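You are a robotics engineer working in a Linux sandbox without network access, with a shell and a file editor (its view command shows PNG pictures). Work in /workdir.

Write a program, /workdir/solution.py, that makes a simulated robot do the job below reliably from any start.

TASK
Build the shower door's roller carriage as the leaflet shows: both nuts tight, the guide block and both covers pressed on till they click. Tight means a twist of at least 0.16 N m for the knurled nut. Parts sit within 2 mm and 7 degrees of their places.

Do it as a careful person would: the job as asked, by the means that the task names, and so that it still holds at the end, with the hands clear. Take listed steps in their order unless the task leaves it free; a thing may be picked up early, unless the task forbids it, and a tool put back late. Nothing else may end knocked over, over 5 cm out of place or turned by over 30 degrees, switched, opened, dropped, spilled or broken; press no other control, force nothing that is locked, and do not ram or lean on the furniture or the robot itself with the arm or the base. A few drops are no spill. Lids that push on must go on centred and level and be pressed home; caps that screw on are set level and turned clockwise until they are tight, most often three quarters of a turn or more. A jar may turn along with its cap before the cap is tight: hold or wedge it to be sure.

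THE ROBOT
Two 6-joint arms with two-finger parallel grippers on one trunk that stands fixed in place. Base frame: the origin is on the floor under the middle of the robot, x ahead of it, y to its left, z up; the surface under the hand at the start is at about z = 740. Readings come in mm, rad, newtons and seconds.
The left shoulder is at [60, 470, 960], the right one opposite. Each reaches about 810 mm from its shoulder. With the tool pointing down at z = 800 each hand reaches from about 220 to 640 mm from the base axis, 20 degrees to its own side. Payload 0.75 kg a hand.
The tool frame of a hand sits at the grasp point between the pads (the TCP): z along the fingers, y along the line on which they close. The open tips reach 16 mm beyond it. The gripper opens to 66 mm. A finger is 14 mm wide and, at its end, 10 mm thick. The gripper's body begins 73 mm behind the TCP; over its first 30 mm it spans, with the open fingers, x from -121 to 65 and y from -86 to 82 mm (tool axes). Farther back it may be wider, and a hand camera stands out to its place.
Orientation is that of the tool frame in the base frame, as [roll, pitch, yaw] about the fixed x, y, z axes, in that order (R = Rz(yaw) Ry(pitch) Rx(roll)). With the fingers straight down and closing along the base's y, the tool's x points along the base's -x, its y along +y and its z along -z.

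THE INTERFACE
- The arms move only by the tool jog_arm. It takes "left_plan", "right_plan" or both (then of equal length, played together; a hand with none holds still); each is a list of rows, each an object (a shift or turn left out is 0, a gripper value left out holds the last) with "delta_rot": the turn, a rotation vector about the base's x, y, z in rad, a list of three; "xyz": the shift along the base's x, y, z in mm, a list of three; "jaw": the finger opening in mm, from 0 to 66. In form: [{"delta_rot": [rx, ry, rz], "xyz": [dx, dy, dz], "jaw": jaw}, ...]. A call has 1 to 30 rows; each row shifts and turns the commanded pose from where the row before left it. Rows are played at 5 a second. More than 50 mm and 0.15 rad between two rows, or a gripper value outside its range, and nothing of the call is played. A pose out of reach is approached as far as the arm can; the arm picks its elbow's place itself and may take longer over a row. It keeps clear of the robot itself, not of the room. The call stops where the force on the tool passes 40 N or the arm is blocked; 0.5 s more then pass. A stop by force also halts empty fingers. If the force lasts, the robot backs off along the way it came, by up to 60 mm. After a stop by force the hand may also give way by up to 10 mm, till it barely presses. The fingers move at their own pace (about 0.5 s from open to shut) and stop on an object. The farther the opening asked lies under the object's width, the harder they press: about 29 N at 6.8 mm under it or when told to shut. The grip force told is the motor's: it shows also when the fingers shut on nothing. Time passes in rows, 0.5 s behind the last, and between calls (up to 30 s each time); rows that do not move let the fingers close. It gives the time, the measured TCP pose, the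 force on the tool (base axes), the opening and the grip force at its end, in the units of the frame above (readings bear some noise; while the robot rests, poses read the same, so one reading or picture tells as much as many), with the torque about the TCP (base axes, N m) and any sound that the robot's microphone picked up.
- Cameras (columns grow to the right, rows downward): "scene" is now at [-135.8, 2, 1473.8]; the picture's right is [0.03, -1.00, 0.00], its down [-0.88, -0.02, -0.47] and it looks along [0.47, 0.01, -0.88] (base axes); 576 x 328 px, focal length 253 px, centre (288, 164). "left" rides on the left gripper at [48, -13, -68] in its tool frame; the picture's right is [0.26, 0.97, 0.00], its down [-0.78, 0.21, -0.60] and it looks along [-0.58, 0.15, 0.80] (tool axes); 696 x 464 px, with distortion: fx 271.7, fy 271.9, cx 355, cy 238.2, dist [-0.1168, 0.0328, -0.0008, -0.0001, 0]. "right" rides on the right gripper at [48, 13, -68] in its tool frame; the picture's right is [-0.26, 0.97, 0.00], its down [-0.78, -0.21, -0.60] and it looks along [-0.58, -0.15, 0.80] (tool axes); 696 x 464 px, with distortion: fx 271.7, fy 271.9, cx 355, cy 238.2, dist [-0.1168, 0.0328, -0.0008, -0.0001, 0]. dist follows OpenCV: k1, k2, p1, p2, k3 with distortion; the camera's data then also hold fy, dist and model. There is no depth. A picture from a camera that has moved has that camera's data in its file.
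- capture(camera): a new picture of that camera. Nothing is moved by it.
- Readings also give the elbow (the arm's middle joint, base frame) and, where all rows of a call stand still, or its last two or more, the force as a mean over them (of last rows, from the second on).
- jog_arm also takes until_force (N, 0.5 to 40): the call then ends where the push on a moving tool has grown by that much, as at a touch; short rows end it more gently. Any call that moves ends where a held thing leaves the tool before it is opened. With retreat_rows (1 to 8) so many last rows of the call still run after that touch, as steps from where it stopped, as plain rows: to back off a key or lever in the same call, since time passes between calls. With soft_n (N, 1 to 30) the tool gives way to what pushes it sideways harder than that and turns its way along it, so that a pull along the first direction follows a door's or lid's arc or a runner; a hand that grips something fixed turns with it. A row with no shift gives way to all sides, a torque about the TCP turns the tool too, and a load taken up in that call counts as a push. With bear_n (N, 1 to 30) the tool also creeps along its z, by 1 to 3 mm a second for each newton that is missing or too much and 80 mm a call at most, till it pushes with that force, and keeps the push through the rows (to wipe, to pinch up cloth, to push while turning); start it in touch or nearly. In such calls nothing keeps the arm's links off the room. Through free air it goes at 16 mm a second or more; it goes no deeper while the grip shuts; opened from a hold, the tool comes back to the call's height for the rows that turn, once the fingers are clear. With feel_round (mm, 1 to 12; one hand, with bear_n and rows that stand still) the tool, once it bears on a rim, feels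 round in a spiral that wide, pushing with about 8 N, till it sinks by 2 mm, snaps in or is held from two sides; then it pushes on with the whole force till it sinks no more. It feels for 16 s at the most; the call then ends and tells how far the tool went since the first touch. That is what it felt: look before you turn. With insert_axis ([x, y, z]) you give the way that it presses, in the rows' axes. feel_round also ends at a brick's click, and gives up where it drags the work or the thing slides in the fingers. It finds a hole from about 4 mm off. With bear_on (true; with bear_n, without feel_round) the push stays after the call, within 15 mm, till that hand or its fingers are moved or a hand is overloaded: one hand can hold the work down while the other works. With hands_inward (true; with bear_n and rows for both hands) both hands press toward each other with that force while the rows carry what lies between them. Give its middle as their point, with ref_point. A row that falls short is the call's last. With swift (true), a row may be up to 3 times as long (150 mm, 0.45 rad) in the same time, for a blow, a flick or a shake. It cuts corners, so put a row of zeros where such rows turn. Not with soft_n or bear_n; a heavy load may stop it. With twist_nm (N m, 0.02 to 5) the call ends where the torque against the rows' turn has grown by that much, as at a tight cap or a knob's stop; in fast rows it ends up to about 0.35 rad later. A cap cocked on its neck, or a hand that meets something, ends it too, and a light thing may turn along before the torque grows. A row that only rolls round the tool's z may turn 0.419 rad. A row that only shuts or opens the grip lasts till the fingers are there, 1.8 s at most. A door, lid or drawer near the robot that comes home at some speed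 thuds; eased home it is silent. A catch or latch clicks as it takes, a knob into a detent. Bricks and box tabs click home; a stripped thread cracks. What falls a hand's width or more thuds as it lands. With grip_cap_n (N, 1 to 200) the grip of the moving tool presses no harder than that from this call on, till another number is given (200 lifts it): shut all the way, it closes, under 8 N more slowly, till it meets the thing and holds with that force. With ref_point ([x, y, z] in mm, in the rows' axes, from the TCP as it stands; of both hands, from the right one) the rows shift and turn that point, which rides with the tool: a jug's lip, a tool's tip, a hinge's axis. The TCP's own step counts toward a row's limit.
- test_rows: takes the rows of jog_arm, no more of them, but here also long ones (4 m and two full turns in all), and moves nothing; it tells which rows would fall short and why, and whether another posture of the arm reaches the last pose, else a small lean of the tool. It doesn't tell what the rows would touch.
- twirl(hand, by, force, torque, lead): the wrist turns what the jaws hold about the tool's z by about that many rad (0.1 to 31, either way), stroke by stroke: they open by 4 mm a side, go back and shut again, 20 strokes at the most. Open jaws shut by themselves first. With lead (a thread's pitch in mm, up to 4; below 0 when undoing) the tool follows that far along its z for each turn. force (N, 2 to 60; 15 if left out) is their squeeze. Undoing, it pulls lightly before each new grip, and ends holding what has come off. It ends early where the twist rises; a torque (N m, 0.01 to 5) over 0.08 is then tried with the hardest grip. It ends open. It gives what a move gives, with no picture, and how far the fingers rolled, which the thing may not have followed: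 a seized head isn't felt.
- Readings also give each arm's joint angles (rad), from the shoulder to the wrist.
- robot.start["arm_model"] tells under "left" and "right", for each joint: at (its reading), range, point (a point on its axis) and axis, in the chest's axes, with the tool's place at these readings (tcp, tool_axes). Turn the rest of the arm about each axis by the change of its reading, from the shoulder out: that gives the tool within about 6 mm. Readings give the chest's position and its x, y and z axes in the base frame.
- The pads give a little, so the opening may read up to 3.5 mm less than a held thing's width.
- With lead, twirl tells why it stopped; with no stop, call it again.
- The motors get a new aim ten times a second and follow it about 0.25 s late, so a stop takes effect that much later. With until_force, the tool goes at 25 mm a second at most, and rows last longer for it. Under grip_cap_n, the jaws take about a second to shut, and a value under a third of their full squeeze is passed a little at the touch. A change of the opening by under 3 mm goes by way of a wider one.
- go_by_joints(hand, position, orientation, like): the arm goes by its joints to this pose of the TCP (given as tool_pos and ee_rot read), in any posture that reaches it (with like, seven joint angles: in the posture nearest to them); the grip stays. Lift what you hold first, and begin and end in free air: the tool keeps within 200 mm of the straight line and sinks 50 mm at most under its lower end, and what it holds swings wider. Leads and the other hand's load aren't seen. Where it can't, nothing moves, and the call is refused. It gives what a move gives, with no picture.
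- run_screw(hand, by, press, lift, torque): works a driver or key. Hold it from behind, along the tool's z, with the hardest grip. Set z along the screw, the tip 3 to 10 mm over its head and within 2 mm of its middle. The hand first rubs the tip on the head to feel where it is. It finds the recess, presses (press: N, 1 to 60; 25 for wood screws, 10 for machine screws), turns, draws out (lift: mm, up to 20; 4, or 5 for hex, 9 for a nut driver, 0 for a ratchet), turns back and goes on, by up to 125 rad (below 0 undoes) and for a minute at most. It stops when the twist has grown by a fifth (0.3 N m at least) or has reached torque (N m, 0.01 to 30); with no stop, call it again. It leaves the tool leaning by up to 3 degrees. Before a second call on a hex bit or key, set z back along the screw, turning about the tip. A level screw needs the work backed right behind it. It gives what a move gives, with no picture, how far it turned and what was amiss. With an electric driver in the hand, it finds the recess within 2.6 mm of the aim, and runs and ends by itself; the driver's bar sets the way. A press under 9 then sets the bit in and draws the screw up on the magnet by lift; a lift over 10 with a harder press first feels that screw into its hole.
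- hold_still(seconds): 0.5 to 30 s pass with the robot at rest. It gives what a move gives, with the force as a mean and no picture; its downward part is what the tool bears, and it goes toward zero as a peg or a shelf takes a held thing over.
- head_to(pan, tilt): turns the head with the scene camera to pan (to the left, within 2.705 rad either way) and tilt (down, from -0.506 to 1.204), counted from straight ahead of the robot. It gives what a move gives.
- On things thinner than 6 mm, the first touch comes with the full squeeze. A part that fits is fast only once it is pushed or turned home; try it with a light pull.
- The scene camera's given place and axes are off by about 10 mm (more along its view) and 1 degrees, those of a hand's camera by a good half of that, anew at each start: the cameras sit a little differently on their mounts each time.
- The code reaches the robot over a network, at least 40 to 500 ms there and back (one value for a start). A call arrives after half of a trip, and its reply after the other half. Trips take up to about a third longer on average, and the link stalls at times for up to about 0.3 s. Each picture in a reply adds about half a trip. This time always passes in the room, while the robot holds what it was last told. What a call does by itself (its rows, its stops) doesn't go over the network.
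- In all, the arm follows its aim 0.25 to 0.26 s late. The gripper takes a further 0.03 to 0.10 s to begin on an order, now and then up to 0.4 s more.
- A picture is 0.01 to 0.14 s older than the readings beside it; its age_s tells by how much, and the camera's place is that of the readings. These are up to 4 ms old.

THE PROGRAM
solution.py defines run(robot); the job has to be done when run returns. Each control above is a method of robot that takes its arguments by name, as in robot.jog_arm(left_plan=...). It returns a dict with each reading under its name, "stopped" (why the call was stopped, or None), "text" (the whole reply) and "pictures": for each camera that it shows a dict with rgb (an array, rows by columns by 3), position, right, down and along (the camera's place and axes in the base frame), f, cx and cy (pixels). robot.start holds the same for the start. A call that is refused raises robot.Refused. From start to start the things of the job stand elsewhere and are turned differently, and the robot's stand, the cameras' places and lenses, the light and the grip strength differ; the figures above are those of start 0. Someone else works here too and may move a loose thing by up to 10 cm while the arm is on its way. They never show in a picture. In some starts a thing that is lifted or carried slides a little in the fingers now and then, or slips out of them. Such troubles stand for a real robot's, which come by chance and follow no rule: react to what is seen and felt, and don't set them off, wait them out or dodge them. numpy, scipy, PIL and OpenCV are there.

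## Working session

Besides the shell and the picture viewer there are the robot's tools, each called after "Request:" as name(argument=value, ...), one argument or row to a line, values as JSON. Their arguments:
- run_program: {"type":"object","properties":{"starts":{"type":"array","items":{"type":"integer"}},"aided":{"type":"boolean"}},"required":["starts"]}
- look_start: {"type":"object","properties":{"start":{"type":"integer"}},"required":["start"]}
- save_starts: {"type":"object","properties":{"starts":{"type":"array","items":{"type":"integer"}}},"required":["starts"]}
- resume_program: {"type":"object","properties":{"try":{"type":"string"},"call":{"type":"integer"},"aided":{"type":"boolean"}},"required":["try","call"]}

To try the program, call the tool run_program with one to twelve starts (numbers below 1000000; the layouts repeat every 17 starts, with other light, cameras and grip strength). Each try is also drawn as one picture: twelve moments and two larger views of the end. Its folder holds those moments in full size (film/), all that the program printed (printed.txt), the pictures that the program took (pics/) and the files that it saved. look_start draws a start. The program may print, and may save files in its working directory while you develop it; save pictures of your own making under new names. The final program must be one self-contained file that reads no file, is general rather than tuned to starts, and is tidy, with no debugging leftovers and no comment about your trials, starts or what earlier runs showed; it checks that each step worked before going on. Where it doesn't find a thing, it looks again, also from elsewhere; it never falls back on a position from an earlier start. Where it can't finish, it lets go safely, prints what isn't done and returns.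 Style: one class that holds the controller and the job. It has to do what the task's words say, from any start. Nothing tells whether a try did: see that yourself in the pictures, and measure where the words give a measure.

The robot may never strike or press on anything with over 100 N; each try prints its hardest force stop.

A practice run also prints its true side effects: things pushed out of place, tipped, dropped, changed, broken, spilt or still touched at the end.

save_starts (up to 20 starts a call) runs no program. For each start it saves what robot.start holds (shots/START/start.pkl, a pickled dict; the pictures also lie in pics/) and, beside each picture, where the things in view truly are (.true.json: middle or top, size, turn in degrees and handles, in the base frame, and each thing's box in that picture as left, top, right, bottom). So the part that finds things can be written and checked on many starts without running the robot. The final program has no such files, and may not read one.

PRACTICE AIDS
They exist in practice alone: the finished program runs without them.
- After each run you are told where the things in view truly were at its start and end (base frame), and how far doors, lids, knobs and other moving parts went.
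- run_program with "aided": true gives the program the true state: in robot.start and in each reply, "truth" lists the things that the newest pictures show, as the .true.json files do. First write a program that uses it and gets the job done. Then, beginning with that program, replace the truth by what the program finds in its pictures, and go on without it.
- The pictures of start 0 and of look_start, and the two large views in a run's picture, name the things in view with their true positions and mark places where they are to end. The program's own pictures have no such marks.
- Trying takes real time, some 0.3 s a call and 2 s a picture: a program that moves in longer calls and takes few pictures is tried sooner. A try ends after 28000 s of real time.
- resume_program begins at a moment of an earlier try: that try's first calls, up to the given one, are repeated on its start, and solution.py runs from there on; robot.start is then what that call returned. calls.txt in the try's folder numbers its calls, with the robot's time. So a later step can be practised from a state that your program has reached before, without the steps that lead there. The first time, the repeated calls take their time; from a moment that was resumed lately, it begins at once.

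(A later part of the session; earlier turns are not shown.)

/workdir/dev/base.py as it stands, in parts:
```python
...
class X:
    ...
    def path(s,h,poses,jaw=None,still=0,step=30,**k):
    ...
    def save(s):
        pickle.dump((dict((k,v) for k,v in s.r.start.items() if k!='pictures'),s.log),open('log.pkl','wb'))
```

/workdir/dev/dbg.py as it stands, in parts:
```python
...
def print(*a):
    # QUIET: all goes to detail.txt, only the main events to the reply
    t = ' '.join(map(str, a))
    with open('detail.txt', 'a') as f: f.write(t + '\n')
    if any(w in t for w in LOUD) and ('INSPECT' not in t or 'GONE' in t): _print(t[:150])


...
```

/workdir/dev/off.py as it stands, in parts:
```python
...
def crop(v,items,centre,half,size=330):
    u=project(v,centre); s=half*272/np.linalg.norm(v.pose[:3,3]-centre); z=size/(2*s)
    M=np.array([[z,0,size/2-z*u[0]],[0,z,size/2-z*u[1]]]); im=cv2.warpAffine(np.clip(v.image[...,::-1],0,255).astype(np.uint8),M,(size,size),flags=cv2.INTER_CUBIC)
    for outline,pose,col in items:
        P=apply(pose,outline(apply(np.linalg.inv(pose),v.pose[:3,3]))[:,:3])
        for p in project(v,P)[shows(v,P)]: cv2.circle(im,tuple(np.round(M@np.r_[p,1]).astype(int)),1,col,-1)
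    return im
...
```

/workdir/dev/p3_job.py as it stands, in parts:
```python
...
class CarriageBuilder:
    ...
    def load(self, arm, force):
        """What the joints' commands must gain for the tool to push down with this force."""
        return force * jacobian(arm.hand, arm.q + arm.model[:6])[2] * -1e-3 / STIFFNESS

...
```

Request:
run_program(
  starts=[1997,3410,3411,3412,3414,3415,3416,3405,3408,3413,3400,3406],
)

```text
start 1997: the program ran to its end; ended at 1261 s after 632 calls; force stops 0; side effects: none; picture: runs/036_start1997/film.png
truly, at the start (base frame, mm): carriage plate middle [475.0, 91.0, 768.0], turned 177.0 degrees; spacer ring middle [592.0, 189.0, 745.0], turned 155.0 degrees; ball bearing middle [417.0, -68.0, 747.0], turned -8.0 degrees; grooved wheel middle [505.0, 192.0, 749.0], turned 109.0 degrees; spacer ring middle [420.0, -6.0, 745.0], turned 168.0 degrees; ball bearing middle [540.0, -273.0, 747.0], turned 120.0 degrees; grooved wheel middle [443.0, -186.0, 749.0], turned 110.0 degrees; knurled nut middle [481.0, -56.0, 747.0], turned 50.0 degrees; axle cover middle [646.0, 126.0, 750.0], turned 21.0 degrees; knurled nut middle [330.0, 8.0, 747.0], turned -66.0 degrees; axle cover middle [339.0, 199.0, 750.0], turned -95.0 degrees; guide block middle [570.0, -90.0, 753.0], turned -176.0 degrees
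truly, at the end (base frame, mm): carriage plate middle [445.0, 121.0, 768.0], turned -177.0 degrees; grooved wheel middle [393.0, 117.0, 768.0], turned 155.0 degrees; grooved wheel middle [497.0, 122.0, 768.0], turned 101.0 degrees; axle cover middle [496.0, 122.0, 789.0], turned -62.0 degrees; axle cover middle [393.0, 117.0, 789.0], turned -113.0 degrees; guide block middle [444.0, 137.0, 763.0], turned -87.0 degrees
At 161 s: a block is not where it was.
The carriage is built. The block and covers clicked; the nuts took 0.57 and 0.38 N m.

start 3410: the program ran to its end; ended at 1254 s after 572 calls; force stops 0; side effects: none; picture: runs/036_start3410/film.png
truly, at the start (base frame, mm): carriage plate middle [256.0, 27.0, 768.0], turned -93.0 degrees; ball bearing middle [375.0, 271.0, 747.0], turned 97.0 degrees; grooved wheel middle [467.0, 292.0, 749.0], turned 96.0 degrees; spacer ring middle [380.0, -74.0, 745.0], turned 86.0 degrees; ball bearing middle [404.0, -128.0, 747.0], turned -154.0 degrees; grooved wheel middle [379.0, 130.0, 749.0], turned 27.0 degrees; knurled nut middle [467.0, -76.0, 747.0], turned 38.0 degrees; axle cover middle [449.0, -11.0, 750.0], turned 7.0 degrees; knurled nut middle [390.0, 17.0, 747.0], turned -147.0 degrees; axle cover middle [463.0, -212.0, 750.0], turned 82.0 degrees; guide block middle [277.0, -128.0, 753.0], turned -62.0 degrees; leaflet middle [669.0, -22.0, 873.0], turned -79.0 degrees
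truly, at the end (base frame, mm): carriage plate middle [250.0, 21.0, 768.0], turned -95.0 degrees; grooved wheel middle [246.0, -30.0, 768.0], turned 76.0 degrees; ball bearing middle [256.0, 73.0, 767.0], turned 85.0 degrees; grooved wheel middle [256.0, 73.0, 768.0], turned 64.0 degrees; axle cover middle [256.0, 73.0, 789.0], turned -47.0 degrees; knurled nut middle [246.0, -31.0, 781.0], turned -130.0 degrees; axle cover middle [246.0, -31.0, 789.0], turned -169.0 degrees; guide block middle [234.0, 23.0, 763.0], turned -95.0 degrees
At 390 s: a ring is not where it was.
The carriage is built. The block and covers clicked; the nuts took 0.33 and 0.36 N m.

start 3411: the program ran to its end; ended at 1031 s after 523 calls; force stops 0; side effects: none; picture: runs/036_start3411/film.png
truly, at the start (base frame, mm): carriage plate middle [389.0, -6.0, 768.0], turned -91.0 degrees; spacer ring middle [476.0, -70.0, 745.0], turned 96.0 degrees; ball bearing middle [545.0, 81.0, 747.0], turned -31.0 degrees; grooved wheel middle [515.0, 209.0, 749.0], turned -93.0 degrees; spacer ring middle [392.0, 139.0, 745.0], turned -94.0 degrees; ball bearing middle [321.0, 111.0, 747.0], turned 176.0 degrees; grooved wheel middle [439.0, -178.0, 749.0], turned -23.0 degrees; knurled nut middle [469.0, 151.0, 747.0], turned -2.0 degrees; axle cover middle [352.0, 213.0, 750.0], turned 23.0 degrees; knurled nut middle [583.0, -86.0, 747.0], turned 156.0 degrees; axle cover middle [316.0, -71.0, 750.0], turned 35.0 degrees; guide block middle [490.0, 22.0, 753.0], turned -166.0 degrees; leaflet middle [728.0, -86.0, 873.0], turned -89.0 degrees
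truly, at the end (base frame, mm): carriage plate middle [374.0, 0.0, 768.0], turned -90.0 degrees; grooved wheel middle [374.0, 51.0, 768.0], turned 161.0 degrees; grooved wheel middle [376.0, -52.0, 768.0], turned -96.0 degrees; axle cover middle [375.0, 52.0, 789.0], turned 41.0 degrees; knurled nut middle [375.0, -52.0, 781.0], turned 79.0 degrees; axle cover middle [375.0, -52.0, 789.0], turned 1.0 degrees; guide block middle [358.0, 0.0, 763.0], turned -90.0 degrees
The carriage is built. The block and covers clicked; the nuts took 0.42 and 0.39 N m.

start 3412: the program ran to its end; ended at 1136 s after 523 calls; force stops 0; side effects: none; picture: runs/036_start3412/film.png
truly, at the start (base frame, mm): carriage plate middle [285.0, -6.0, 768.0], turned 122.0 degrees; spacer ring middle [441.0, 10.0, 745.0], turned 170.0 degrees; ball bearing middle [518.0, 266.0, 747.0], turned 43.0 degrees; grooved wheel middle [531.0, 1.0, 749.0], turned 52.0 degrees; spacer ring middle [340.0, -289.0, 745.0], turned -83.0 degrees; ball bearing middle [429.0, 83.0, 747.0], turned 99.0 degrees; grooved wheel middle [326.0, -227.0, 749.0], turned 111.0 degrees; knurled nut middle [401.0, -41.0, 747.0], turned 16.0 degrees; axle cover middle [366.0, 136.0, 750.0], turned 19.0 degrees; knurled nut middle [316.0, 275.0, 747.0], turned -179.0 degrees; axle cover middle [435.0, -112.0, 750.0], turned 22.0 degrees; guide block middle [421.0, -321.0, 753.0], turned -128.0 degrees; leaflet middle [723.0, -49.0, 873.0], turned -99.0 degrees
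truly, at the end (base frame, mm): carriage plate middle [282.0, -4.0, 768.0], turned 120.0 degrees; grooved wheel middle [255.0, 41.0, 768.0], turned 82.0 degrees; grooved wheel middle [306.0, -49.0, 768.0], turned 141.0 degrees; axle cover middle [255.0, 41.0, 789.0], turned 61.0 degrees; axle cover middle [307.0, -49.0, 789.0], turned 37.0 degrees; guide block middle [296.0, 4.0, 763.0], turned 29.0 degrees
The carriage is built. The block and covers clicked; the nuts took 0.38 and 0.41 N m.

start 3414: the program ran to its end; ended at 1261 s after 599 calls; force stops 0; side effects: none; picture: runs/036_start3414/film.png
truly, at the start (base frame, mm): carriage plate middle [305.0, -88.0, 768.0], turned -171.0 degrees; spacer ring middle [238.0, 170.0, 745.0], turned -117.0 degrees; ball bearing middle [340.0, 212.0, 747.0], turned -77.0 degrees; grooved wheel middle [467.0, -81.0, 749.0], turned -107.0 degrees; spacer ring middle [270.0, 22.0, 745.0], turned -30.0 degrees; ball bearing middle [399.0, 145.0, 747.0], turned -99.0 degrees; grooved wheel middle [444.0, -338.0, 749.0], turned 158.0 degrees; knurled nut middle [351.0, -213.0, 747.0], turned 84.0 degrees; axle cover middle [327.0, 116.0, 750.0], turned -92.0 degrees; knurled nut middle [403.0, 241.0, 747.0], turned 145.0 degrees; axle cover middle [503.0, 69.0, 750.0], turned 56.0 degrees; guide block middle [471.0, -146.0, 753.0], turned -65.0 degrees; leaflet middle [667.0, -53.0, 873.0], turned -89.0 degrees
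truly, at the end (base frame, mm): carriage plate middle [302.0, -93.0, 768.0], turned -172.0 degrees; grooved wheel middle [354.0, -87.0, 768.0], turned 171.0 degrees; grooved wheel middle [251.0, -102.0, 768.0], turned 139.0 degrees; axle cover middle [354.0, -87.0, 789.0], turned -129.0 degrees; axle cover middle [251.0, -101.0, 789.0], turned 14.0 degrees; guide block middle [300.0, -77.0, 763.0], turned 97.0 degrees
At 403 s: a bearing is not where it was.
The carriage is built. The block and covers clicked; the nuts took 0.37 and 0.42 N m.

start 3415: the program ran to its end; ended at 1126 s after 583 calls; force stops 0; side effects: none; picture: runs/036_start3415/film.png
truly, at the start (base frame, mm): carriage plate middle [402.0, 48.0, 768.0], turned -97.0 degrees; spacer ring middle [457.0, 343.0, 745.0], turned -46.0 degrees; ball bearing middle [382.0, 415.0, 747.0], turned -167.0 degrees; grooved wheel middle [496.0, -49.0, 749.0], turned -10.0 degrees; spacer ring middle [347.0, -120.0, 745.0], turned 60.0 degrees; ball bearing middle [289.0, 88.0, 747.0], turned 35.0 degrees; grooved wheel middle [482.0, -152.0, 749.0], turned -165.0 degrees; knurled nut middle [446.0, -279.0, 747.0], turned 85.0 degrees; axle cover middle [505.0, 54.0, 750.0], turned -33.0 degrees; knurled nut middle [534.0, 123.0, 747.0], turned 14.0 degrees; axle cover middle [567.0, 32.0, 750.0], turned 166.0 degrees; guide block middle [277.0, -57.0, 753.0], turned 114.0 degrees; leaflet middle [757.0, 3.0, 873.0], turned -83.0 degrees
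truly, at the end (base frame, mm): carriage plate middle [390.0, 42.0, 768.0], turned -97.0 degrees; grooved wheel middle [397.0, 93.0, 768.0], turned 113.0 degrees; grooved wheel middle [384.0, -11.0, 768.0], turned 21.0 degrees; axle cover middle [398.0, 93.0, 789.0], turned -24.0 degrees; axle cover middle [384.0, -10.0, 789.0], turned 50.0 degrees; guide block middle [374.0, 44.0, 763.0], turned 172.0 degrees
At 286 s: a bearing is not where it was.
The carriage is built. The block and covers clicked; the nuts took 0.33 and 0.37 N m.

start 3416: the program ran to its end; ended at 1022 s after 520 calls; force stops 0; side effects: none; picture: runs/036_start3416/film.png
truly, at the start (base frame, mm): carriage plate middle [343.0, 42.0, 768.0], turned 100.0 degrees; spacer ring middle [238.0, 181.0, 745.0], turned -12.0 degrees; ball bearing middle [441.0, 204.0, 747.0], turned -10.0 degrees; grooved wheel middle [491.0, 36.0, 749.0], turned 171.0 degrees; spacer ring middle [341.0, -225.0, 745.0], turned 56.0 degrees; ball bearing middle [398.0, -189.0, 747.0], turned -164.0 degrees; grooved wheel middle [357.0, -107.0, 749.0], turned -69.0 degrees; knurled nut middle [285.0, -179.0, 747.0], turned 146.0 degrees; axle cover middle [245.0, 77.0, 750.0], turned 40.0 degrees; knurled nut middle [556.0, 232.0, 747.0], turned 168.0 degrees; axle cover middle [464.0, -44.0, 750.0], turned 94.0 degrees; guide block middle [510.0, -100.0, 753.0], turned -161.0 degrees; leaflet middle [707.0, -61.0, 873.0], turned -76.0 degrees
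truly, at the end (base frame, mm): carriage plate middle [345.0, 42.0, 768.0], turned 98.0 degrees; grooved wheel middle [338.0, 93.0, 768.0], turned 162.0 degrees; grooved wheel middle [351.0, -9.0, 768.0], turned -66.0 degrees; knurled nut middle [351.0, -10.0, 781.0], turned 136.0 degrees; axle cover middle [337.0, 93.0, 789.0], turned -174.0 degrees; axle cover middle [351.0, -10.0, 789.0], turned 90.0 degrees; guide block middle [361.0, 44.0, 763.0], turned 96.0 degrees
At 467 s: a wheel is not home yet.
The carriage is built. The block and covers clicked; the nuts took 0.43 and 0.39 N m.

start 3405: the program ran to its end; ended at 1205 s after 624 calls; force stops 0; side effects: none; picture: runs/036_start3405/film.png
truly, at the start (base frame, mm): carriage plate middle [462.0, 74.0, 768.0], turned -86.0 degrees; spacer ring middle [473.0, 356.0, 745.0], turned 9.0 degrees; ball bearing middle [365.0, 189.0, 747.0], turned 88.0 degrees; grooved wheel middle [601.0, 191.0, 749.0], turned -62.0 degrees; spacer ring middle [572.0, 100.0, 745.0], turned -95.0 degrees; ball bearing middle [433.0, -74.0, 747.0], turned -105.0 degrees; grooved wheel middle [540.0, -207.0, 749.0], turned 93.0 degrees; knurled nut middle [502.0, -267.0, 747.0], turned -179.0 degrees; axle cover middle [429.0, 284.0, 750.0], turned -143.0 degrees; knurled nut middle [359.0, 128.0, 747.0], turned -149.0 degrees; axle cover middle [543.0, -59.0, 750.0], turned 2.0 degrees; guide block middle [638.0, -134.0, 753.0], turned -173.0 degrees
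truly, at the end (base frame, mm): carriage plate middle [424.0, 100.0, 768.0], turned -87.0 degrees; grooved wheel middle [423.0, 151.0, 768.0], turned -167.0 degrees; grooved wheel middle [427.0, 48.0, 768.0], turned -156.0 degrees; axle cover middle [422.0, 152.0, 789.0], turned -143.0 degrees; axle cover middle [427.0, 48.0, 789.0], turned -4.0 degrees; guide block middle [408.0, 99.0, 763.0], turned -87.0 degrees
The carriage is built. The block and covers clicked; the nuts took 0.41 and 0.41 N m.

start 3408: the program ran to its end; ended at 1284 s after 648 calls; force stops 0; side effects: none; picture: runs/036_start3408/film.png
truly, at the start (base frame, mm): carriage plate middle [475.0, 91.0, 768.0], turned 177.0 degrees; spacer ring middle [592.0, 189.0, 745.0], turned 155.0 degrees; ball bearing middle [417.0, -68.0, 747.0], turned -8.0 degrees; grooved wheel middle [505.0, 192.0, 749.0], turned 109.0 degrees; spacer ring middle [420.0, -6.0, 745.0], turned 168.0 degrees; ball bearing middle [540.0, -273.0, 747.0], turned 120.0 degrees; grooved wheel middle [443.0, -186.0, 749.0], turned 110.0 degrees; knurled nut middle [481.0, -56.0, 747.0], turned 50.0 degrees; axle cover middle [646.0, 126.0, 750.0], turned 21.0 degrees; knurled nut middle [330.0, 8.0, 747.0], turned -66.0 degrees; axle cover middle [339.0, 199.0, 750.0], turned -95.0 degrees; guide block middle [570.0, -90.0, 753.0], turned -176.0 degrees
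truly, at the end (base frame, mm): carriage plate middle [429.0, 134.0, 768.0], turned -176.0 degrees; grooved wheel middle [378.0, 130.0, 768.0], turned 39.0 degrees; grooved wheel middle [481.0, 137.0, 768.0], turned 22.0 degrees; axle cover middle [378.0, 130.0, 789.0], turned -40.0 degrees; axle cover middle [481.0, 137.0, 789.0], turned -104.0 degrees; guide block middle [428.0, 150.0, 763.0], turned -176.0 degrees
At 502 s: a wheel is not where it was.
At 1154 s: the cover is not in the left hand.
The carriage is built. The block and covers clicked; the nuts took 0.49 and 0.48 N m.

start 3413: the program ran to its end; ended at 1166 s after 561 calls; force stops 0; side effects: none; picture: runs/036_start3413/film.png
truly, at the start (base frame, mm): carriage plate middle [414.0, 7.0, 768.0], turned -167.0 degrees; spacer ring middle [456.0, -87.0, 745.0], turned -58.0 degrees; ball bearing middle [423.0, 99.0, 747.0], turned 33.0 degrees; grooved wheel middle [548.0, 251.0, 749.0], turned 88.0 degrees; spacer ring middle [451.0, -226.0, 745.0], turned 95.0 degrees; ball bearing middle [523.0, 145.0, 747.0], turned 88.0 degrees; grooved wheel middle [613.0, -268.0, 749.0], turned -135.0 degrees; knurled nut middle [433.0, -280.0, 747.0], turned -123.0 degrees; axle cover middle [515.0, -103.0, 750.0], turned -84.0 degrees; knurled nut middle [497.0, -200.0, 747.0], turned 124.0 degrees; axle cover middle [351.0, -155.0, 750.0], turned 88.0 degrees; guide block middle [533.0, -370.0, 753.0], turned -87.0 degrees
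truly, at the end (base frame, mm): carriage plate middle [380.0, 21.0, 768.0], turned -162.0 degrees; grooved wheel middle [430.0, 36.0, 768.0], turned 139.0 degrees; grooved wheel middle [331.0, 4.0, 768.0], turned 132.0 degrees; axle cover middle [331.0, 4.0, 789.0], turned -47.0 degrees; axle cover middle [430.0, 36.0, 789.0], turned 44.0 degrees; guide block middle [375.0, 36.0, 763.0], turned -72.0 degrees
The carriage is built. The block and covers clicked; the nuts took 0.43 and 0.44 N m.

start 3400: the program ran to its end; ended at 1382 s after 588 calls; force stops 0; side effects: none; picture: runs/036_start3400/film.png
truly, at the start (base frame, mm): carriage plate middle [364.0, -115.0, 768.0], turned 159.0 degrees; spacer ring middle [535.0, -78.0, 745.0], turned 0.0 degrees; ball bearing middle [339.0, 60.0, 747.0], turned 34.0 degrees; grooved wheel middle [456.0, 8.0, 749.0], turned 159.0 degrees; spacer ring middle [489.0, -223.0, 745.0], turned 118.0 degrees; ball bearing middle [504.0, -126.0, 747.0], turned -66.0 degrees; grooved wheel middle [379.0, -244.0, 749.0], turned 125.0 degrees; knurled nut middle [473.0, 81.0, 747.0], turned -146.0 degrees; axle cover middle [463.0, 230.0, 750.0], turned -49.0 degrees; knurled nut middle [449.0, -333.0, 747.0], turned -120.0 degrees; axle cover middle [476.0, 139.0, 750.0], turned 166.0 degrees; guide block middle [359.0, -394.0, 753.0], turned -46.0 degrees; leaflet middle [761.0, 26.0, 873.0], turned -80.0 degrees
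truly, at the end (base frame, mm): carriage plate middle [358.0, -121.0, 768.0], turned 156.0 degrees; grooved wheel middle [405.0, -143.0, 768.0], turned -168.0 degrees; grooved wheel middle [311.0, -100.0, 768.0], turned 114.0 degrees; knurled nut middle [405.0, -143.0, 781.0], turned -117.0 degrees; axle cover middle [405.0, -143.0, 789.0], turned -95.0 degrees; axle cover middle [311.0, -100.0, 789.0], turned 133.0 degrees; guide block middle [365.0, -106.0, 763.0], turned -26.0 degrees
At 501 s: a wheel is not where it was.
The carriage is built. The block and covers clicked; the nuts took 0.36 and 0.43 N m.

start 3406: the program ran to its end; ended at 1227 s after 586 calls; force stops 0; side effects: none; picture: runs/036_start3406/film.png
truly, at the start (base frame, mm): carriage plate middle [321.0, 155.0, 768.0], turned 107.0 degrees; spacer ring middle [497.0, 187.0, 745.0], turned 116.0 degrees; ball bearing middle [376.0, 286.0, 747.0], turned 96.0 degrees; grooved wheel middle [325.0, 393.0, 749.0], turned -158.0 degrees; spacer ring middle [369.0, -33.0, 745.0], turned 97.0 degrees; ball bearing middle [442.0, 240.0, 747.0], turned -30.0 degrees; grooved wheel middle [255.0, -78.0, 749.0], turned 170.0 degrees; knurled nut middle [500.0, -225.0, 747.0], turned 85.0 degrees; axle cover middle [564.0, 267.0, 750.0], turned -10.0 degrees; knurled nut middle [465.0, -67.0, 747.0], turned -82.0 degrees; axle cover middle [524.0, -2.0, 750.0], turned -123.0 degrees; guide block middle [322.0, -89.0, 753.0], turned 17.0 degrees
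truly, at the end (base frame, mm): carriage plate middle [314.0, 164.0, 768.0], turned 106.0 degrees; grooved wheel middle [299.0, 214.0, 768.0], turned -174.0 degrees; grooved wheel middle [327.0, 115.0, 768.0], turned 126.0 degrees; axle cover middle [299.0, 214.0, 789.0], turned -21.0 degrees; axle cover middle [328.0, 114.0, 789.0], turned -131.0 degrees; guide block middle [329.0, 168.0, 763.0], turned -74.0 degrees
The carriage is built. The block and covers clicked; the nuts took 0.41 and 0.33 N m.
```

```bash
cd /workdir; cat > dev/around.py <<'E'
import glob,os,sys
from PIL import Image, ImageDraw
def frames(run,t0,t1):
    caps=[float(l.split()[1]) for l in open(f'/workdir/runs/{run}/calls.txt') if l.strip().endswith('capture')]
    fs=sorted([f for f in glob.glob(f'/workdir/runs/{run}/pics/*.png') if not os.path.basename(f).startswith('000')],key=lambda f:int(os.path.basename(f).split('_')[0]))
    fs=fs[len(fs)-len(caps):]; out=[]
    for f,c in zip(fs,caps):
        if t0<=c<=t1:
            m=Image.open(f).convert('RGB').crop((150,20,570,330)); ImageDraw.Draw(m).text((5,5),f'{run} {c}',fill=(255,0,0)); out.append(m)
    return out
out=[]
for a in sys.argv[1:]:
    r,t0,t1=a.split(':'); out+=frames(r,float(t0),float(t1))
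W,H=out[0].size; n=3
o=Image.new('RGB',(W*n,H*(-(-len(out)//n))))
for i,m in enumerate(out): o.paste(m,((i%n)*W,(i//n)*H))
o.save('/workdir/dev/around.png'); print(len(out))
E
python3 dev/around.py 036_start3408:1110:1175 036_start3416:425:490; awk '$2>1120 && $2<1165' runs/036_start3408/calls.txt | tr '\n' ';'
```

```text
16
566 1121.2 s jog_arm;567 1122.7 s jog_arm;568 1124.3 s jog_arm;569 1125.8 s jog_arm;570 1127.2 s jog_arm;571 1128.8 s jog_arm;572 1129.7 s jog_arm;573 1131.5 s jog_arm;574 1133.9 s jog_arm;575 1133.9 s capture;576 1143.9 s jog_arm;577 1143.9 s capture;578 1147.5 s jog_arm;579 1148.9 s jog_arm;580 1151.0 s jog_arm;581 1151.1 s capture;582 1152.5 s jog_arm;583 1153.9 s jog_arm;584 1154.9 s jog_arm;585 1156.2 s jog_arm;586 1158.4 s jog_arm;587 1160.8 s jog_arm;588 1160.8 s capture;
```

View /workdir/dev/around.png

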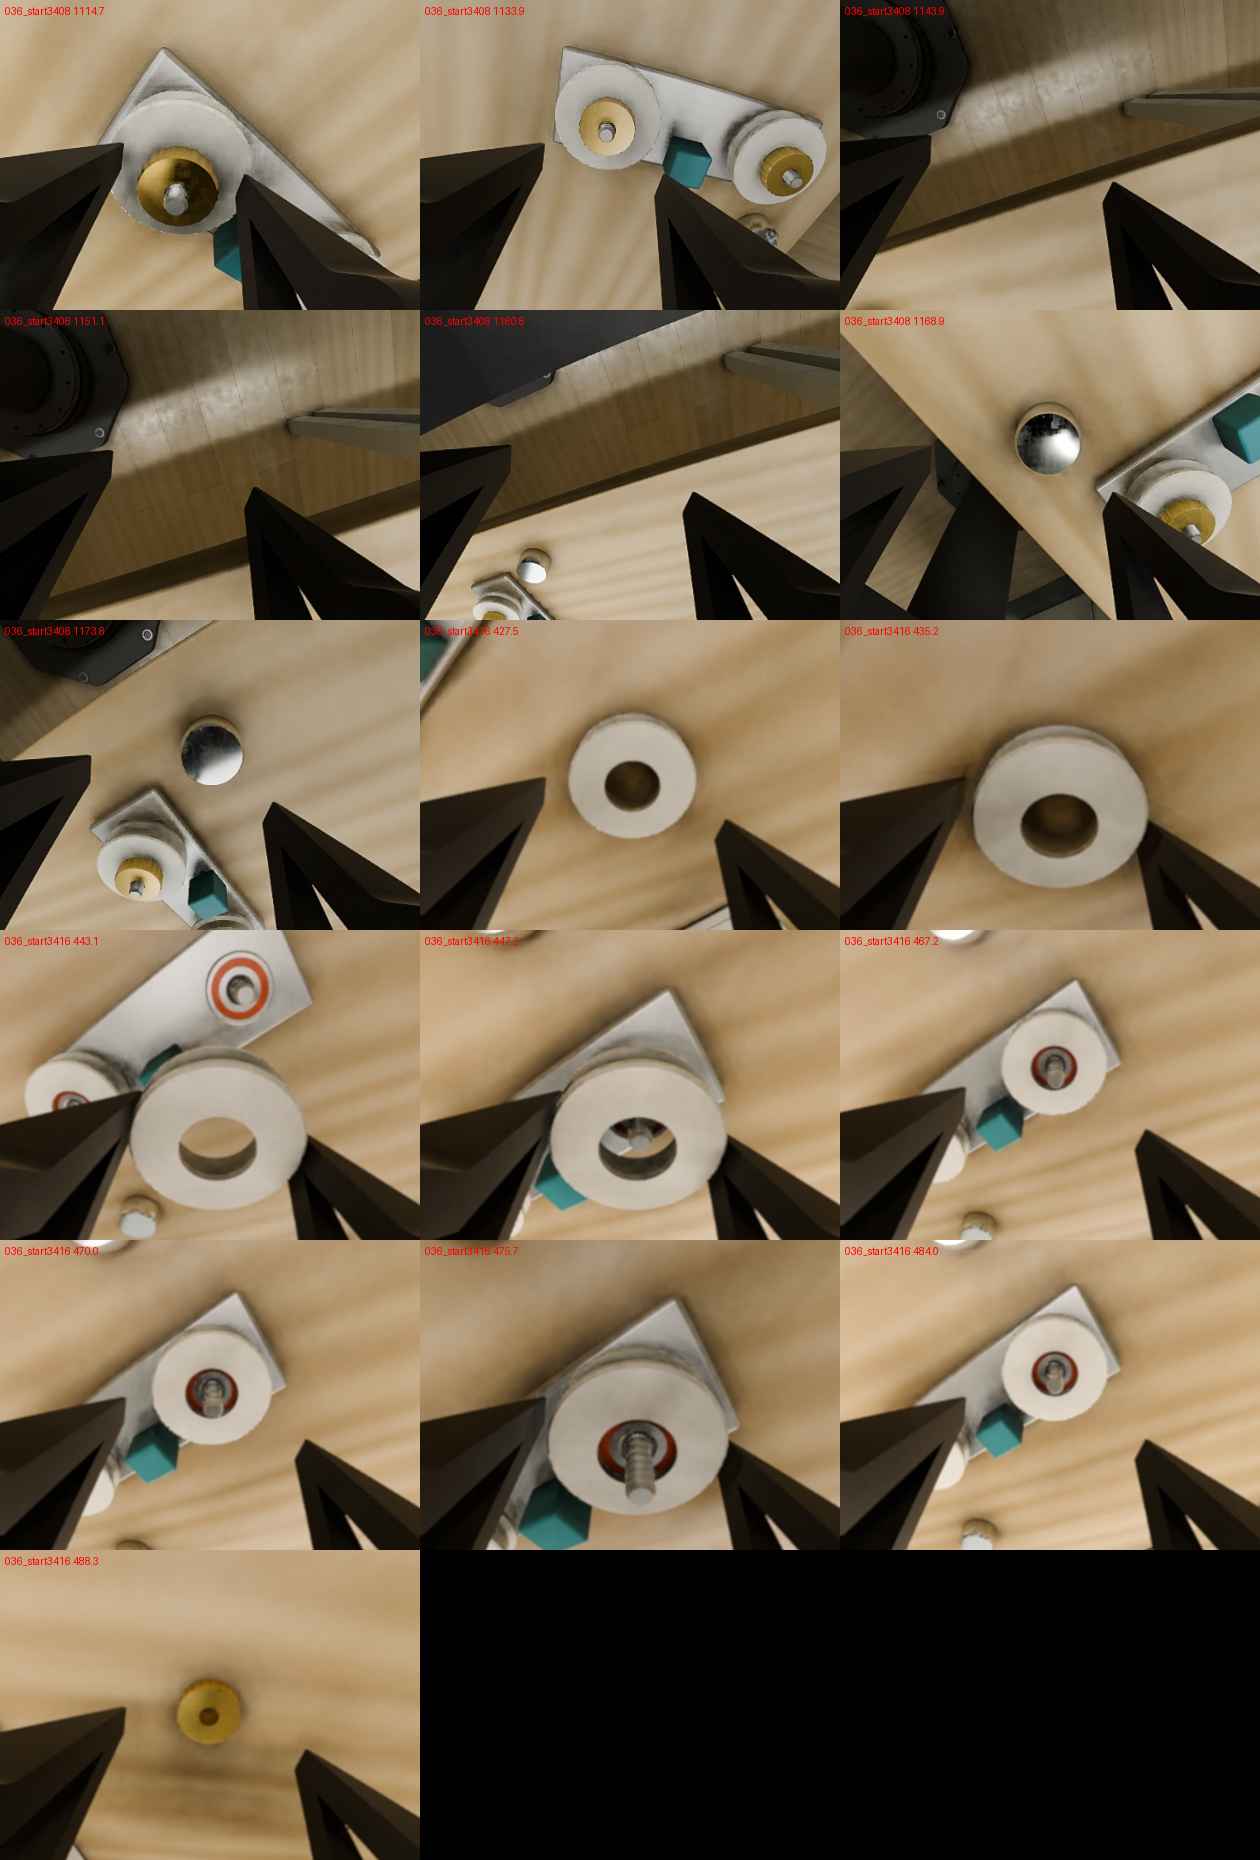

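```bash
cd /workdir; cat > dev/t34.py <<'E'
exec(open('/workdir/dev/off.py').read())
import os
run=sys.argv[1]
caps=[float(l.split()[1]) for l in open(f'/workdir/runs/{run}/calls.txt') if l.strip().endswith('capture')]
fs=sorted([f for f in glob.glob(f'/workdir/runs/{run}/pics/*.png') if not os.path.basename(f).startswith('000')],key=lambda f:int(os.path.basename(f).split('_')[0]))
fs=fs[len(fs)-len(caps):]
for f,t in zip(fs,caps):
    if 1140<t<1162:
        j=json.load(open(f[:-4]+'.json')); p=np.array(j['position']); a=np.array(j['along']); dn=np.array(j['down'])
        ray=a*0.94-dn*0.34; print(t,os.path.basename(f),p,'aim',p+ray*(760-p[2])/ray[2])
E
python3 dev/t34.py 036_start3408; sed -n '/^def on_wood/,/^def best_shift/p;/^def warmth/,/^def find_plate/p' dev/p2_vision.py
```

```text
1143.9 630_left.png [231.7 347.6 880. ] aim [240.2  355.25 760.  ]
1151.1 635_left.png [214.4 345.7 842.1] aim [219.76 351.   760.  ]
1160.8 642_left.png [173.6 361.  956. ] aim [228.76 345.66 760.  ]
def warmth(colours):
    return np.log((colours[..., 0] + 6.0) / (colours[..., 2] + 6.0))


def wood_colour(view):
    """The typical colour of the table top in this picture."""
    colours = view.image[view.free > 0.99][::7]
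    return np.median(colours[warmth(colours) >= np.percentile(warmth(colours), 50)], axis=0)


def greyness(view, colours):
    return np.clip((warmth(view.wood) - warmth(colours) - 0.1) / 0.2, 0.0, 1.0)


def share_in(image, area):
    """The mean of an image over this area, laid around each pixel."""
    return cv2.filter2D(np.float32(image), -1, np.float32(area / area.sum()), borderType=cv2.BORDER_CONSTANT)


def find_plate(view):
def on_wood(view, pose, radius):
    light, warm, red = tint(view, pose, radius + 10.0, radius + 20.0, 0.0)
    return -1.0 < light < 0.45 and abs(warm) < 0.25 and abs(red) < 0.15


def best_shift(views, outline, guesses, reach, step=0.8):
```

View /workdir/runs/036_start3408/film.png

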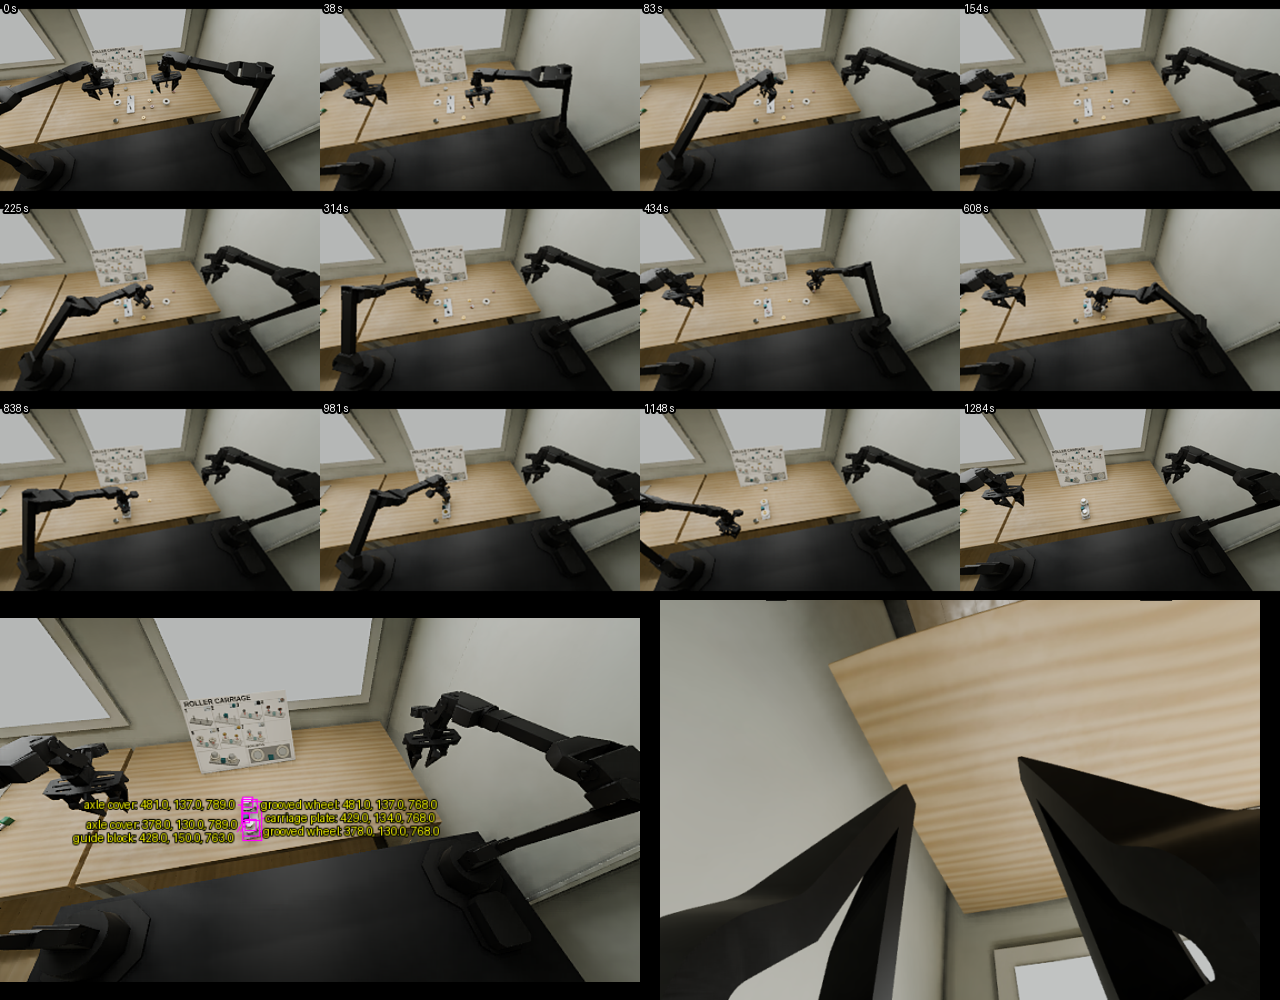

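```bash
cd /workdir; sed -i 's/    if 1140<t<1162:/    if t<float(sys.argv[2]):/; s/; print(t,os.path.basename(f),p,.aim.,p+ray\*(760-p\[2\])\/ray\[2\])/; aim=p+ray*(760-p[2])\/ray[2]; (np.hypot(*(aim[:2]-(235,350)))<float(sys.argv[3])) and print(t,os.path.basename(f),p,"aim",aim)/' dev/t34.py; python3 dev/t34.py 036_start3408 1300 110; echo; python3 dev/t34.py 036_start3408 135 2000 | tail -22
```

```text
7.5 006_left.png [ 255.3  307.1 1009.9] aim [278.97 323.54 760.  ]
1143.9 630_left.png [231.7 347.6 880. ] aim [240.2  355.25 760.  ]
1151.1 635_left.png [214.4 345.7 842.1] aim [219.76 351.   760.  ]
1160.8 642_left.png [173.6 361.  956. ] aim [228.76 345.66 760.  ]

17.2 015_left.png [335.6  87.1 996.3] aim [404.02 105.83 760.  ]
19.2 018_left.png [ 256.5   85.8 1004.5] aim [277.65 104.25 760.  ]
26.7 022_right.png [ 256.9 -307.3 1004. ] aim [ 276.22 -325.59  760.  ]
28.8 024_right.png [ 337.1 -307.4  996.4] aim [ 404.85 -325.41  760.  ]
31.3 027_right.png [ 444.9 -307.8  984.6] aim [ 566.8  -327.05  760.  ]
33.9 029_right.png [441.9 -98.3 985.1] aim [ 564.76 -117.12  760.  ]
36.0 031_right.png [ 336.2  -86.  1001.6] aim [ 405.99 -104.01  760.  ]
38.1 034_right.png [ 257.2  -86.3 1009.1] aim [ 278.47 -104.4   760.  ]
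47.8 037_right.png [368.6  50.2 952.9] aim [398.89   0.04 760.  ]
51.2 039_right.png [362.9  17.4 926.5] aim [411.36   8.49 760.  ]
54.4 042_right.png [350.9 -40.5 944.3] aim [364.56 -45.06 760.  ]
57.7 044_right.png [410.9 -16.6 915.6] aim [456.18  67.   760.  ]
60.9 047_right.png [412.3 -43.3 929.6] aim [417.61  14.5  760.  ]
64.3 049_right.png [449.3 -41.7 956.7] aim [408.78   4.9  760.  ]
76.5 054_left.png [504.  146.6 938.5] aim [472.89 104.27 760.  ]
79.9 056_left.png [456.9 144.8 913.3] aim [465.85 107.97 760.  ]
83.2 059_left.png [418.5 114.9 932.1] aim [432.99 126.88 760.  ]
87.0 061_left.png [376.9 109.7 904.7] aim [459.02  91.82 760.  ]
90.2 064_left.png [428.3  59.3 912.9] aim [470.47  87.12 760.  ]
93.7 066_left.png [462.6  25.5 940.5] aim [481.3   87.78 760.  ]
120.9 069_left.png [432.9  82.1 893.1] aim [471.65  94.86 760.  ]
126.7 072_left.png [430.8  82.5 824.8] aim [449.94  88.98 760.  ]
```

```bash
cd /workdir/dev; cat full.py; cut -c1-260 dbgc.py | head -75; ls ../runs | tr '\n' ' '
```

```text
def main(b):
    b.run()
class Dbg(CarriageBuilder):
    def say(s,*a): print(f'[{s.robot.n}]',*a)
    def survey(s):
        if s.plate is None: super().survey(); s.say('survey t',s.reply['clock'],'plate',s.plate.pose[:2,3],'%.1f'%np.degrees(heading(s.plate.pose[:,0])),'votes %.2f'%s.plate.votes,'leaflet',s.leaflet[:2,3],'%.0f'%np.degrees(heading(s.leaflet[:,0])),[(p.kind,*p
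    def advance(s,kind):
        checkpoint(s,f'==== {kind} t={s.reply["clock"]}'); super().advance(kind)
    def plan_step(s,kind):
        p=super().plan_step(kind); g,u=p.grasp,p.put
        s.say('plan',kind,g.arm.hand,g.part.pose[:2,3],'yaw %.2f lean %.2f gap %.1f'%(wrap(g.yaw-s.outward(g.arm,g.part.pose)),g.lean,g.gap),'->',u.part.place or u.part.pose[:2,3],'yaw %.2f gap %.1f'%(wrap(u.yaw-s.outward(u.arm,u.part.pose)),u.gap)); return p
    def plan_righting(s,part):
        p=super().plan_righting(part); g,u=p.grasp,p.put
        s.say('RIGHT',part.kind,'->',u.part.kind,g.arm.hand,g.part.pose[:3,3],'yaw %.2f lean %.2f gap %.1f'%(wrap(g.yaw-s.outward(g.arm,g.part.pose)),g.lean,g.gap),u.part.pose[:2,3],'yaw %.2f lean %.2f gap %.1f'%(wrap(u.yaw-s.outward(u.arm,u.part.pose)),u.lean
    def identify(s,spot,kind):
        global judge
        orig=judge; Q=[]; W=[]
        def spy(views,*a):
            W[:]=views; Q.append(orig(views,*a)); return Q[-1]
        judge=spy; s.robot.tag='identify|%.1f|%.1f|%.1f'%tuple(spot[:3,3])
        try: super().identify(spot,kind)
        finally: judge=orig; s.robot.tag=''
        top=sorted((best(f for f in Q if f.kind==k) for k in {f.kind for f in Q}),key=lambda f:-f.score)[:4]
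        T=sorted(s.robot.truth or [],key=lambda t:np.linalg.norm(np.array(t['centre'][:2])-spot[:2,3]))[:1]
        s.say('IDENTIFY',spot[:3,3],' | '.join('%s m%.2f s%.0f'%(f.kind,f.match,f.score) for f in top),top[0].pose[:3,3],'%.0f'%np.degrees(heading(top[0].pose[:,0])),'truth',[(t['name'],t['centre'],t['tilt']) for t in T])
        for i,v in enumerate(W): overlay(v,[(whole_outline(top[0].kind),top[0].pose,(0,0,255))],f'v{s.robot.n}_id{i}')
    def spot_part(s,view,part,reach):
        old=part.pose; ok=super().spot_part(view,part,reach)
        if part.kind=='plate': return ok
        f=steadiest(fit_part(view,part.kind,old,reach,k) for k in(.03,1))
        s.say('spot',part.kind,ok,'m%.2f s%.2f'%(f.match,f.seen),(f.pose-old)[:3,3],'in tool',(np.linalg.inv(s.tool(view.arm,view.q))@part.pose)[:3,3])
        overlay(view,[(part_outline(part.kind),f.pose,(0,0,255))],f'v{s.robot.n}_spot'); return ok
    def measure_held(s,view):
        old=view.arm.held.pose; f=super().measure_held(view); h=view.arm.held
        s.say('held',h.kind,'m%.2f'%f.match,h.pose[:3,3],difference(f.pose,old)*[1,1,1,57,57,57],'w',view.arm.opening)
        overlay(view,[(part_outline(h.kind),s.tool(view.arm,view.q)@h.pose,(0,0,255))],f'v{s.robot.n}_held'); return f
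    def fit_plate(s,view,guess,rough=False):
        f=super().fit_plate(view,guess,rough); s.fits=getattr(s,'fits',[])[-2:]+[None if f is None else 'm%.2f s%.2f'%(f.match,f.seen)]; return f
    def spot_plate(s,view,axle=None):
        old=s.plate.pose; s.fits=[]; p=super().spot_plate(view,axle)
        s.say('plate',s.fits,None if p is None else difference(p,old)*[1,1,1,57,57,57])
        overlay(view,[(s.plate_outline(),old if p is None else p,(0,0,255))],f'v{s.robot.n}_plate'); return p
    def settle(s,arm,point,*a):
        n=s.robot.n; e0=s.tip(arm)-point; super().settle(arm,point,*a)
        if s.robot.n>n: s.say('settle',s.robot.n-n,e0,'->',s.tip(arm)-point)
    def shut_on(s,arm,part,tool):
        ok=super().shut_on(arm,part,tool); s.say('shut',ok,arm.held.pose[:3,3],'tilt %.1f'%np.degrees(np.linalg.norm(s.tool(arm)[:2,2])),'w',arm.opening,'g',s.reply[arm.hand+'_grip_force']); return ok
    def rel(s,kind,place):
        P=[t for t in s.robot.truth or [] if 'plate' in t['name']]; t=near_truth(s,kind,s.on_plate(place,0))
        if not P or not t: return ''
        T=pose_of((*P[0]['centre'][:2],740),rot_z(np.radians(P[0]['yaw'])))
        return 'true %s foot %.0f tilt %s plate %s %s'%(np.array(t['centre'][:2])-apply(T,(*place,0))[:2],t['foot_top_z'][0]-740,t['tilt'],P[0]['centre'][:2],P[0]['yaw'])
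    def install(s,put): s.place=put.part.place; super().install(put)
    def ease(s,arm,points,force=0.):
        super().ease(arm,points,force)
        if force: s.say('  peck off',s.tip(arm)-s.mouth,'Fz',s.reply[arm.hand+'_contact_force'][2],s.rel(arm.held.kind,s.place))
    def wiggle(s,arm):
        super().wiggle(arm); s.say('  wiggle off',s.tip(arm)-s.mouth)
    def enter(s,arm,mouth,*a):
        s.mouth=mouth; n=s.robot.n; ok=super().enter(arm,mouth,*a); s.say('enter',arm.held.kind,ok,s.robot.n-n); return ok
    def press(s,arm,tool,force):
        super().press(arm,tool,force); s.say('  press',force,'at',s.tip(arm)-s.mouth+PARTS[arm.held.kind].mouth*UP,'Fz',s.reply[arm.hand+'_contact_force'][2],'w',arm.opening,s.rel(arm.held.kind,s.place))
    def roll(s,arm,angles,pace):
        super().roll(arm,angles,pace); s.tw=getattr(s,'tw',[])+[arm.twist]*(len(angles)==1)
    def tighten(s,arm,nut):
        n=len(s.tw); ok=super().tighten(arm,nut); s.say('  tighten',ok,s.tw[n:],'nut rel',s.nutrel()); return ok
    def nutrel(s):
        P=[t for t in s.robot.truth or [] if 'plate' in t['name']]; t=near_truth(s,'nut',s.on_plate(s.place,0))
        return (t['yaw']-P[0]['yaw'])%360 if P and t else None
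    def stroke(s,arm,nut):
        s.tw=[]; ok=super().stroke(arm,nut); s.say('stroke',ok,'foot %.1f'%nut.foot,s.tw,s.tip(arm)-s.mouth+56*UP,'tilt %.1f tips %.1f'%(np.degrees(np.linalg.norm(s.tool(arm)[:2,2])),s.tool(arm)[2,3]-756),s.rel('nut',nut.place)); return ok
    def inspect(s,arm,part):
        home=part.home; n=s.robot.n; super().inspect(arm,part); s.say('INSPECT',part.kind,home,'->',part.home,'foot %.1f'%part.foot,'there' if any(p is part for p in s.fitted) else 'GONE','calls',s.robot.n-n,s.rel(part.kind,part.place))
    def rework(s,part):
        s.say('REWORK',part.kind,part.foot); s.place=part.place; s.mouth=s.on_plate(part.place,PARTS[part.kind].mouth)[:3,3]; super().rework(part)
    def empty_hand(s,arm,*a):
        if arm.held and not s.holds(arm):
002_start1 003_start1 004_start1 004_start11 005_start1 006_start1 007_start0 007_start1 007_start12 007_start5 008_start1 008_start3 008_start8 009_start0 009_start10 010_start10 011_start10 012_start10 013_start10 014_start0 015_start0 016_start0 017_start0 018_start0 019_start0 020_start0 021_start0 021_start1 021_start10 021_start3 021_start5 021_start8 022_start0 023_start11 023_start12 023_start13 023_start14 023_start15 023_start16 023_start2 023_start4 023_start6 023_start7 023_start8 023_start9 024_start12 025_start20 025_start39 025_start59 026_start21 026_start26 026_start28 026_start31 026_start35 026_start44 027_start100 027_start101 027_start102 027_start103 027_start104 027_start105 027_start106 027_start107 027_start108 027_start109 027_start110 027_start111 028_start112 028_start113 028_start114 028_start115 028_start116 028_start209 028_start226 028_start238 028_start307 028_start343 028_start412 028_start523 029_start1001 029_start1002 029_start1003 029_start1004 029_start1005 029_start1006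 029_start1007 029_start1008 030_start1008 031_start1007 032_start1006 033_start1003 034_start1010 034_start1011 034_start1012 034_start1013 034_start1014 034_start1015 034_start1016 034_start1017 035_start1989 035_start1990 035_start1991 035_start1992 035_start1993 035_start1994 035_start1995 035_start1996 035_start1997 035_start1998 035_start1999 035_start2002 036_start1997 036_start3400 036_start3405 036_start3406 036_start3408 036_start3410 036_start3411 036_start3412 036_start3413 036_start3414 036_start3415 036_start3416 
```

```bash
cd /workdir; python3 - <<'E'
from PIL import Image, ImageDraw
d='runs/036_start3408/pics/'
import glob,os
fs=sorted(glob.glob(d+'*_left.png'),key=lambda f:int(os.path.basename(f).split('_')[0]))
pick=[f for f in fs if os.path.basename(f)[:3] in ('006','008','015','018')]+[d+'630_left.png',d+'642_left.png']
ims=[Image.open(f).convert('RGB') for f in pick]
for m,f in zip(ims,pick): ImageDraw.Draw(m).text((5,5),os.path.basename(f),fill=(255,0,0))
W,H=ims[0].size
o=Image.new('RGB',(W*2,H*3))
for i,m in enumerate(ims): o.paste(m,((i%2)*W,(i//2)*H))
o.save('dev/v3408.png'); print(pick)
E
```

```text
['runs/036_start3408/pics/006_left.png', 'runs/036_start3408/pics/008_left.png', 'runs/036_start3408/pics/015_left.png', 'runs/036_start3408/pics/018_left.png', 'runs/036_start3408/pics/630_left.png', 'runs/036_start3408/pics/642_left.png']
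```

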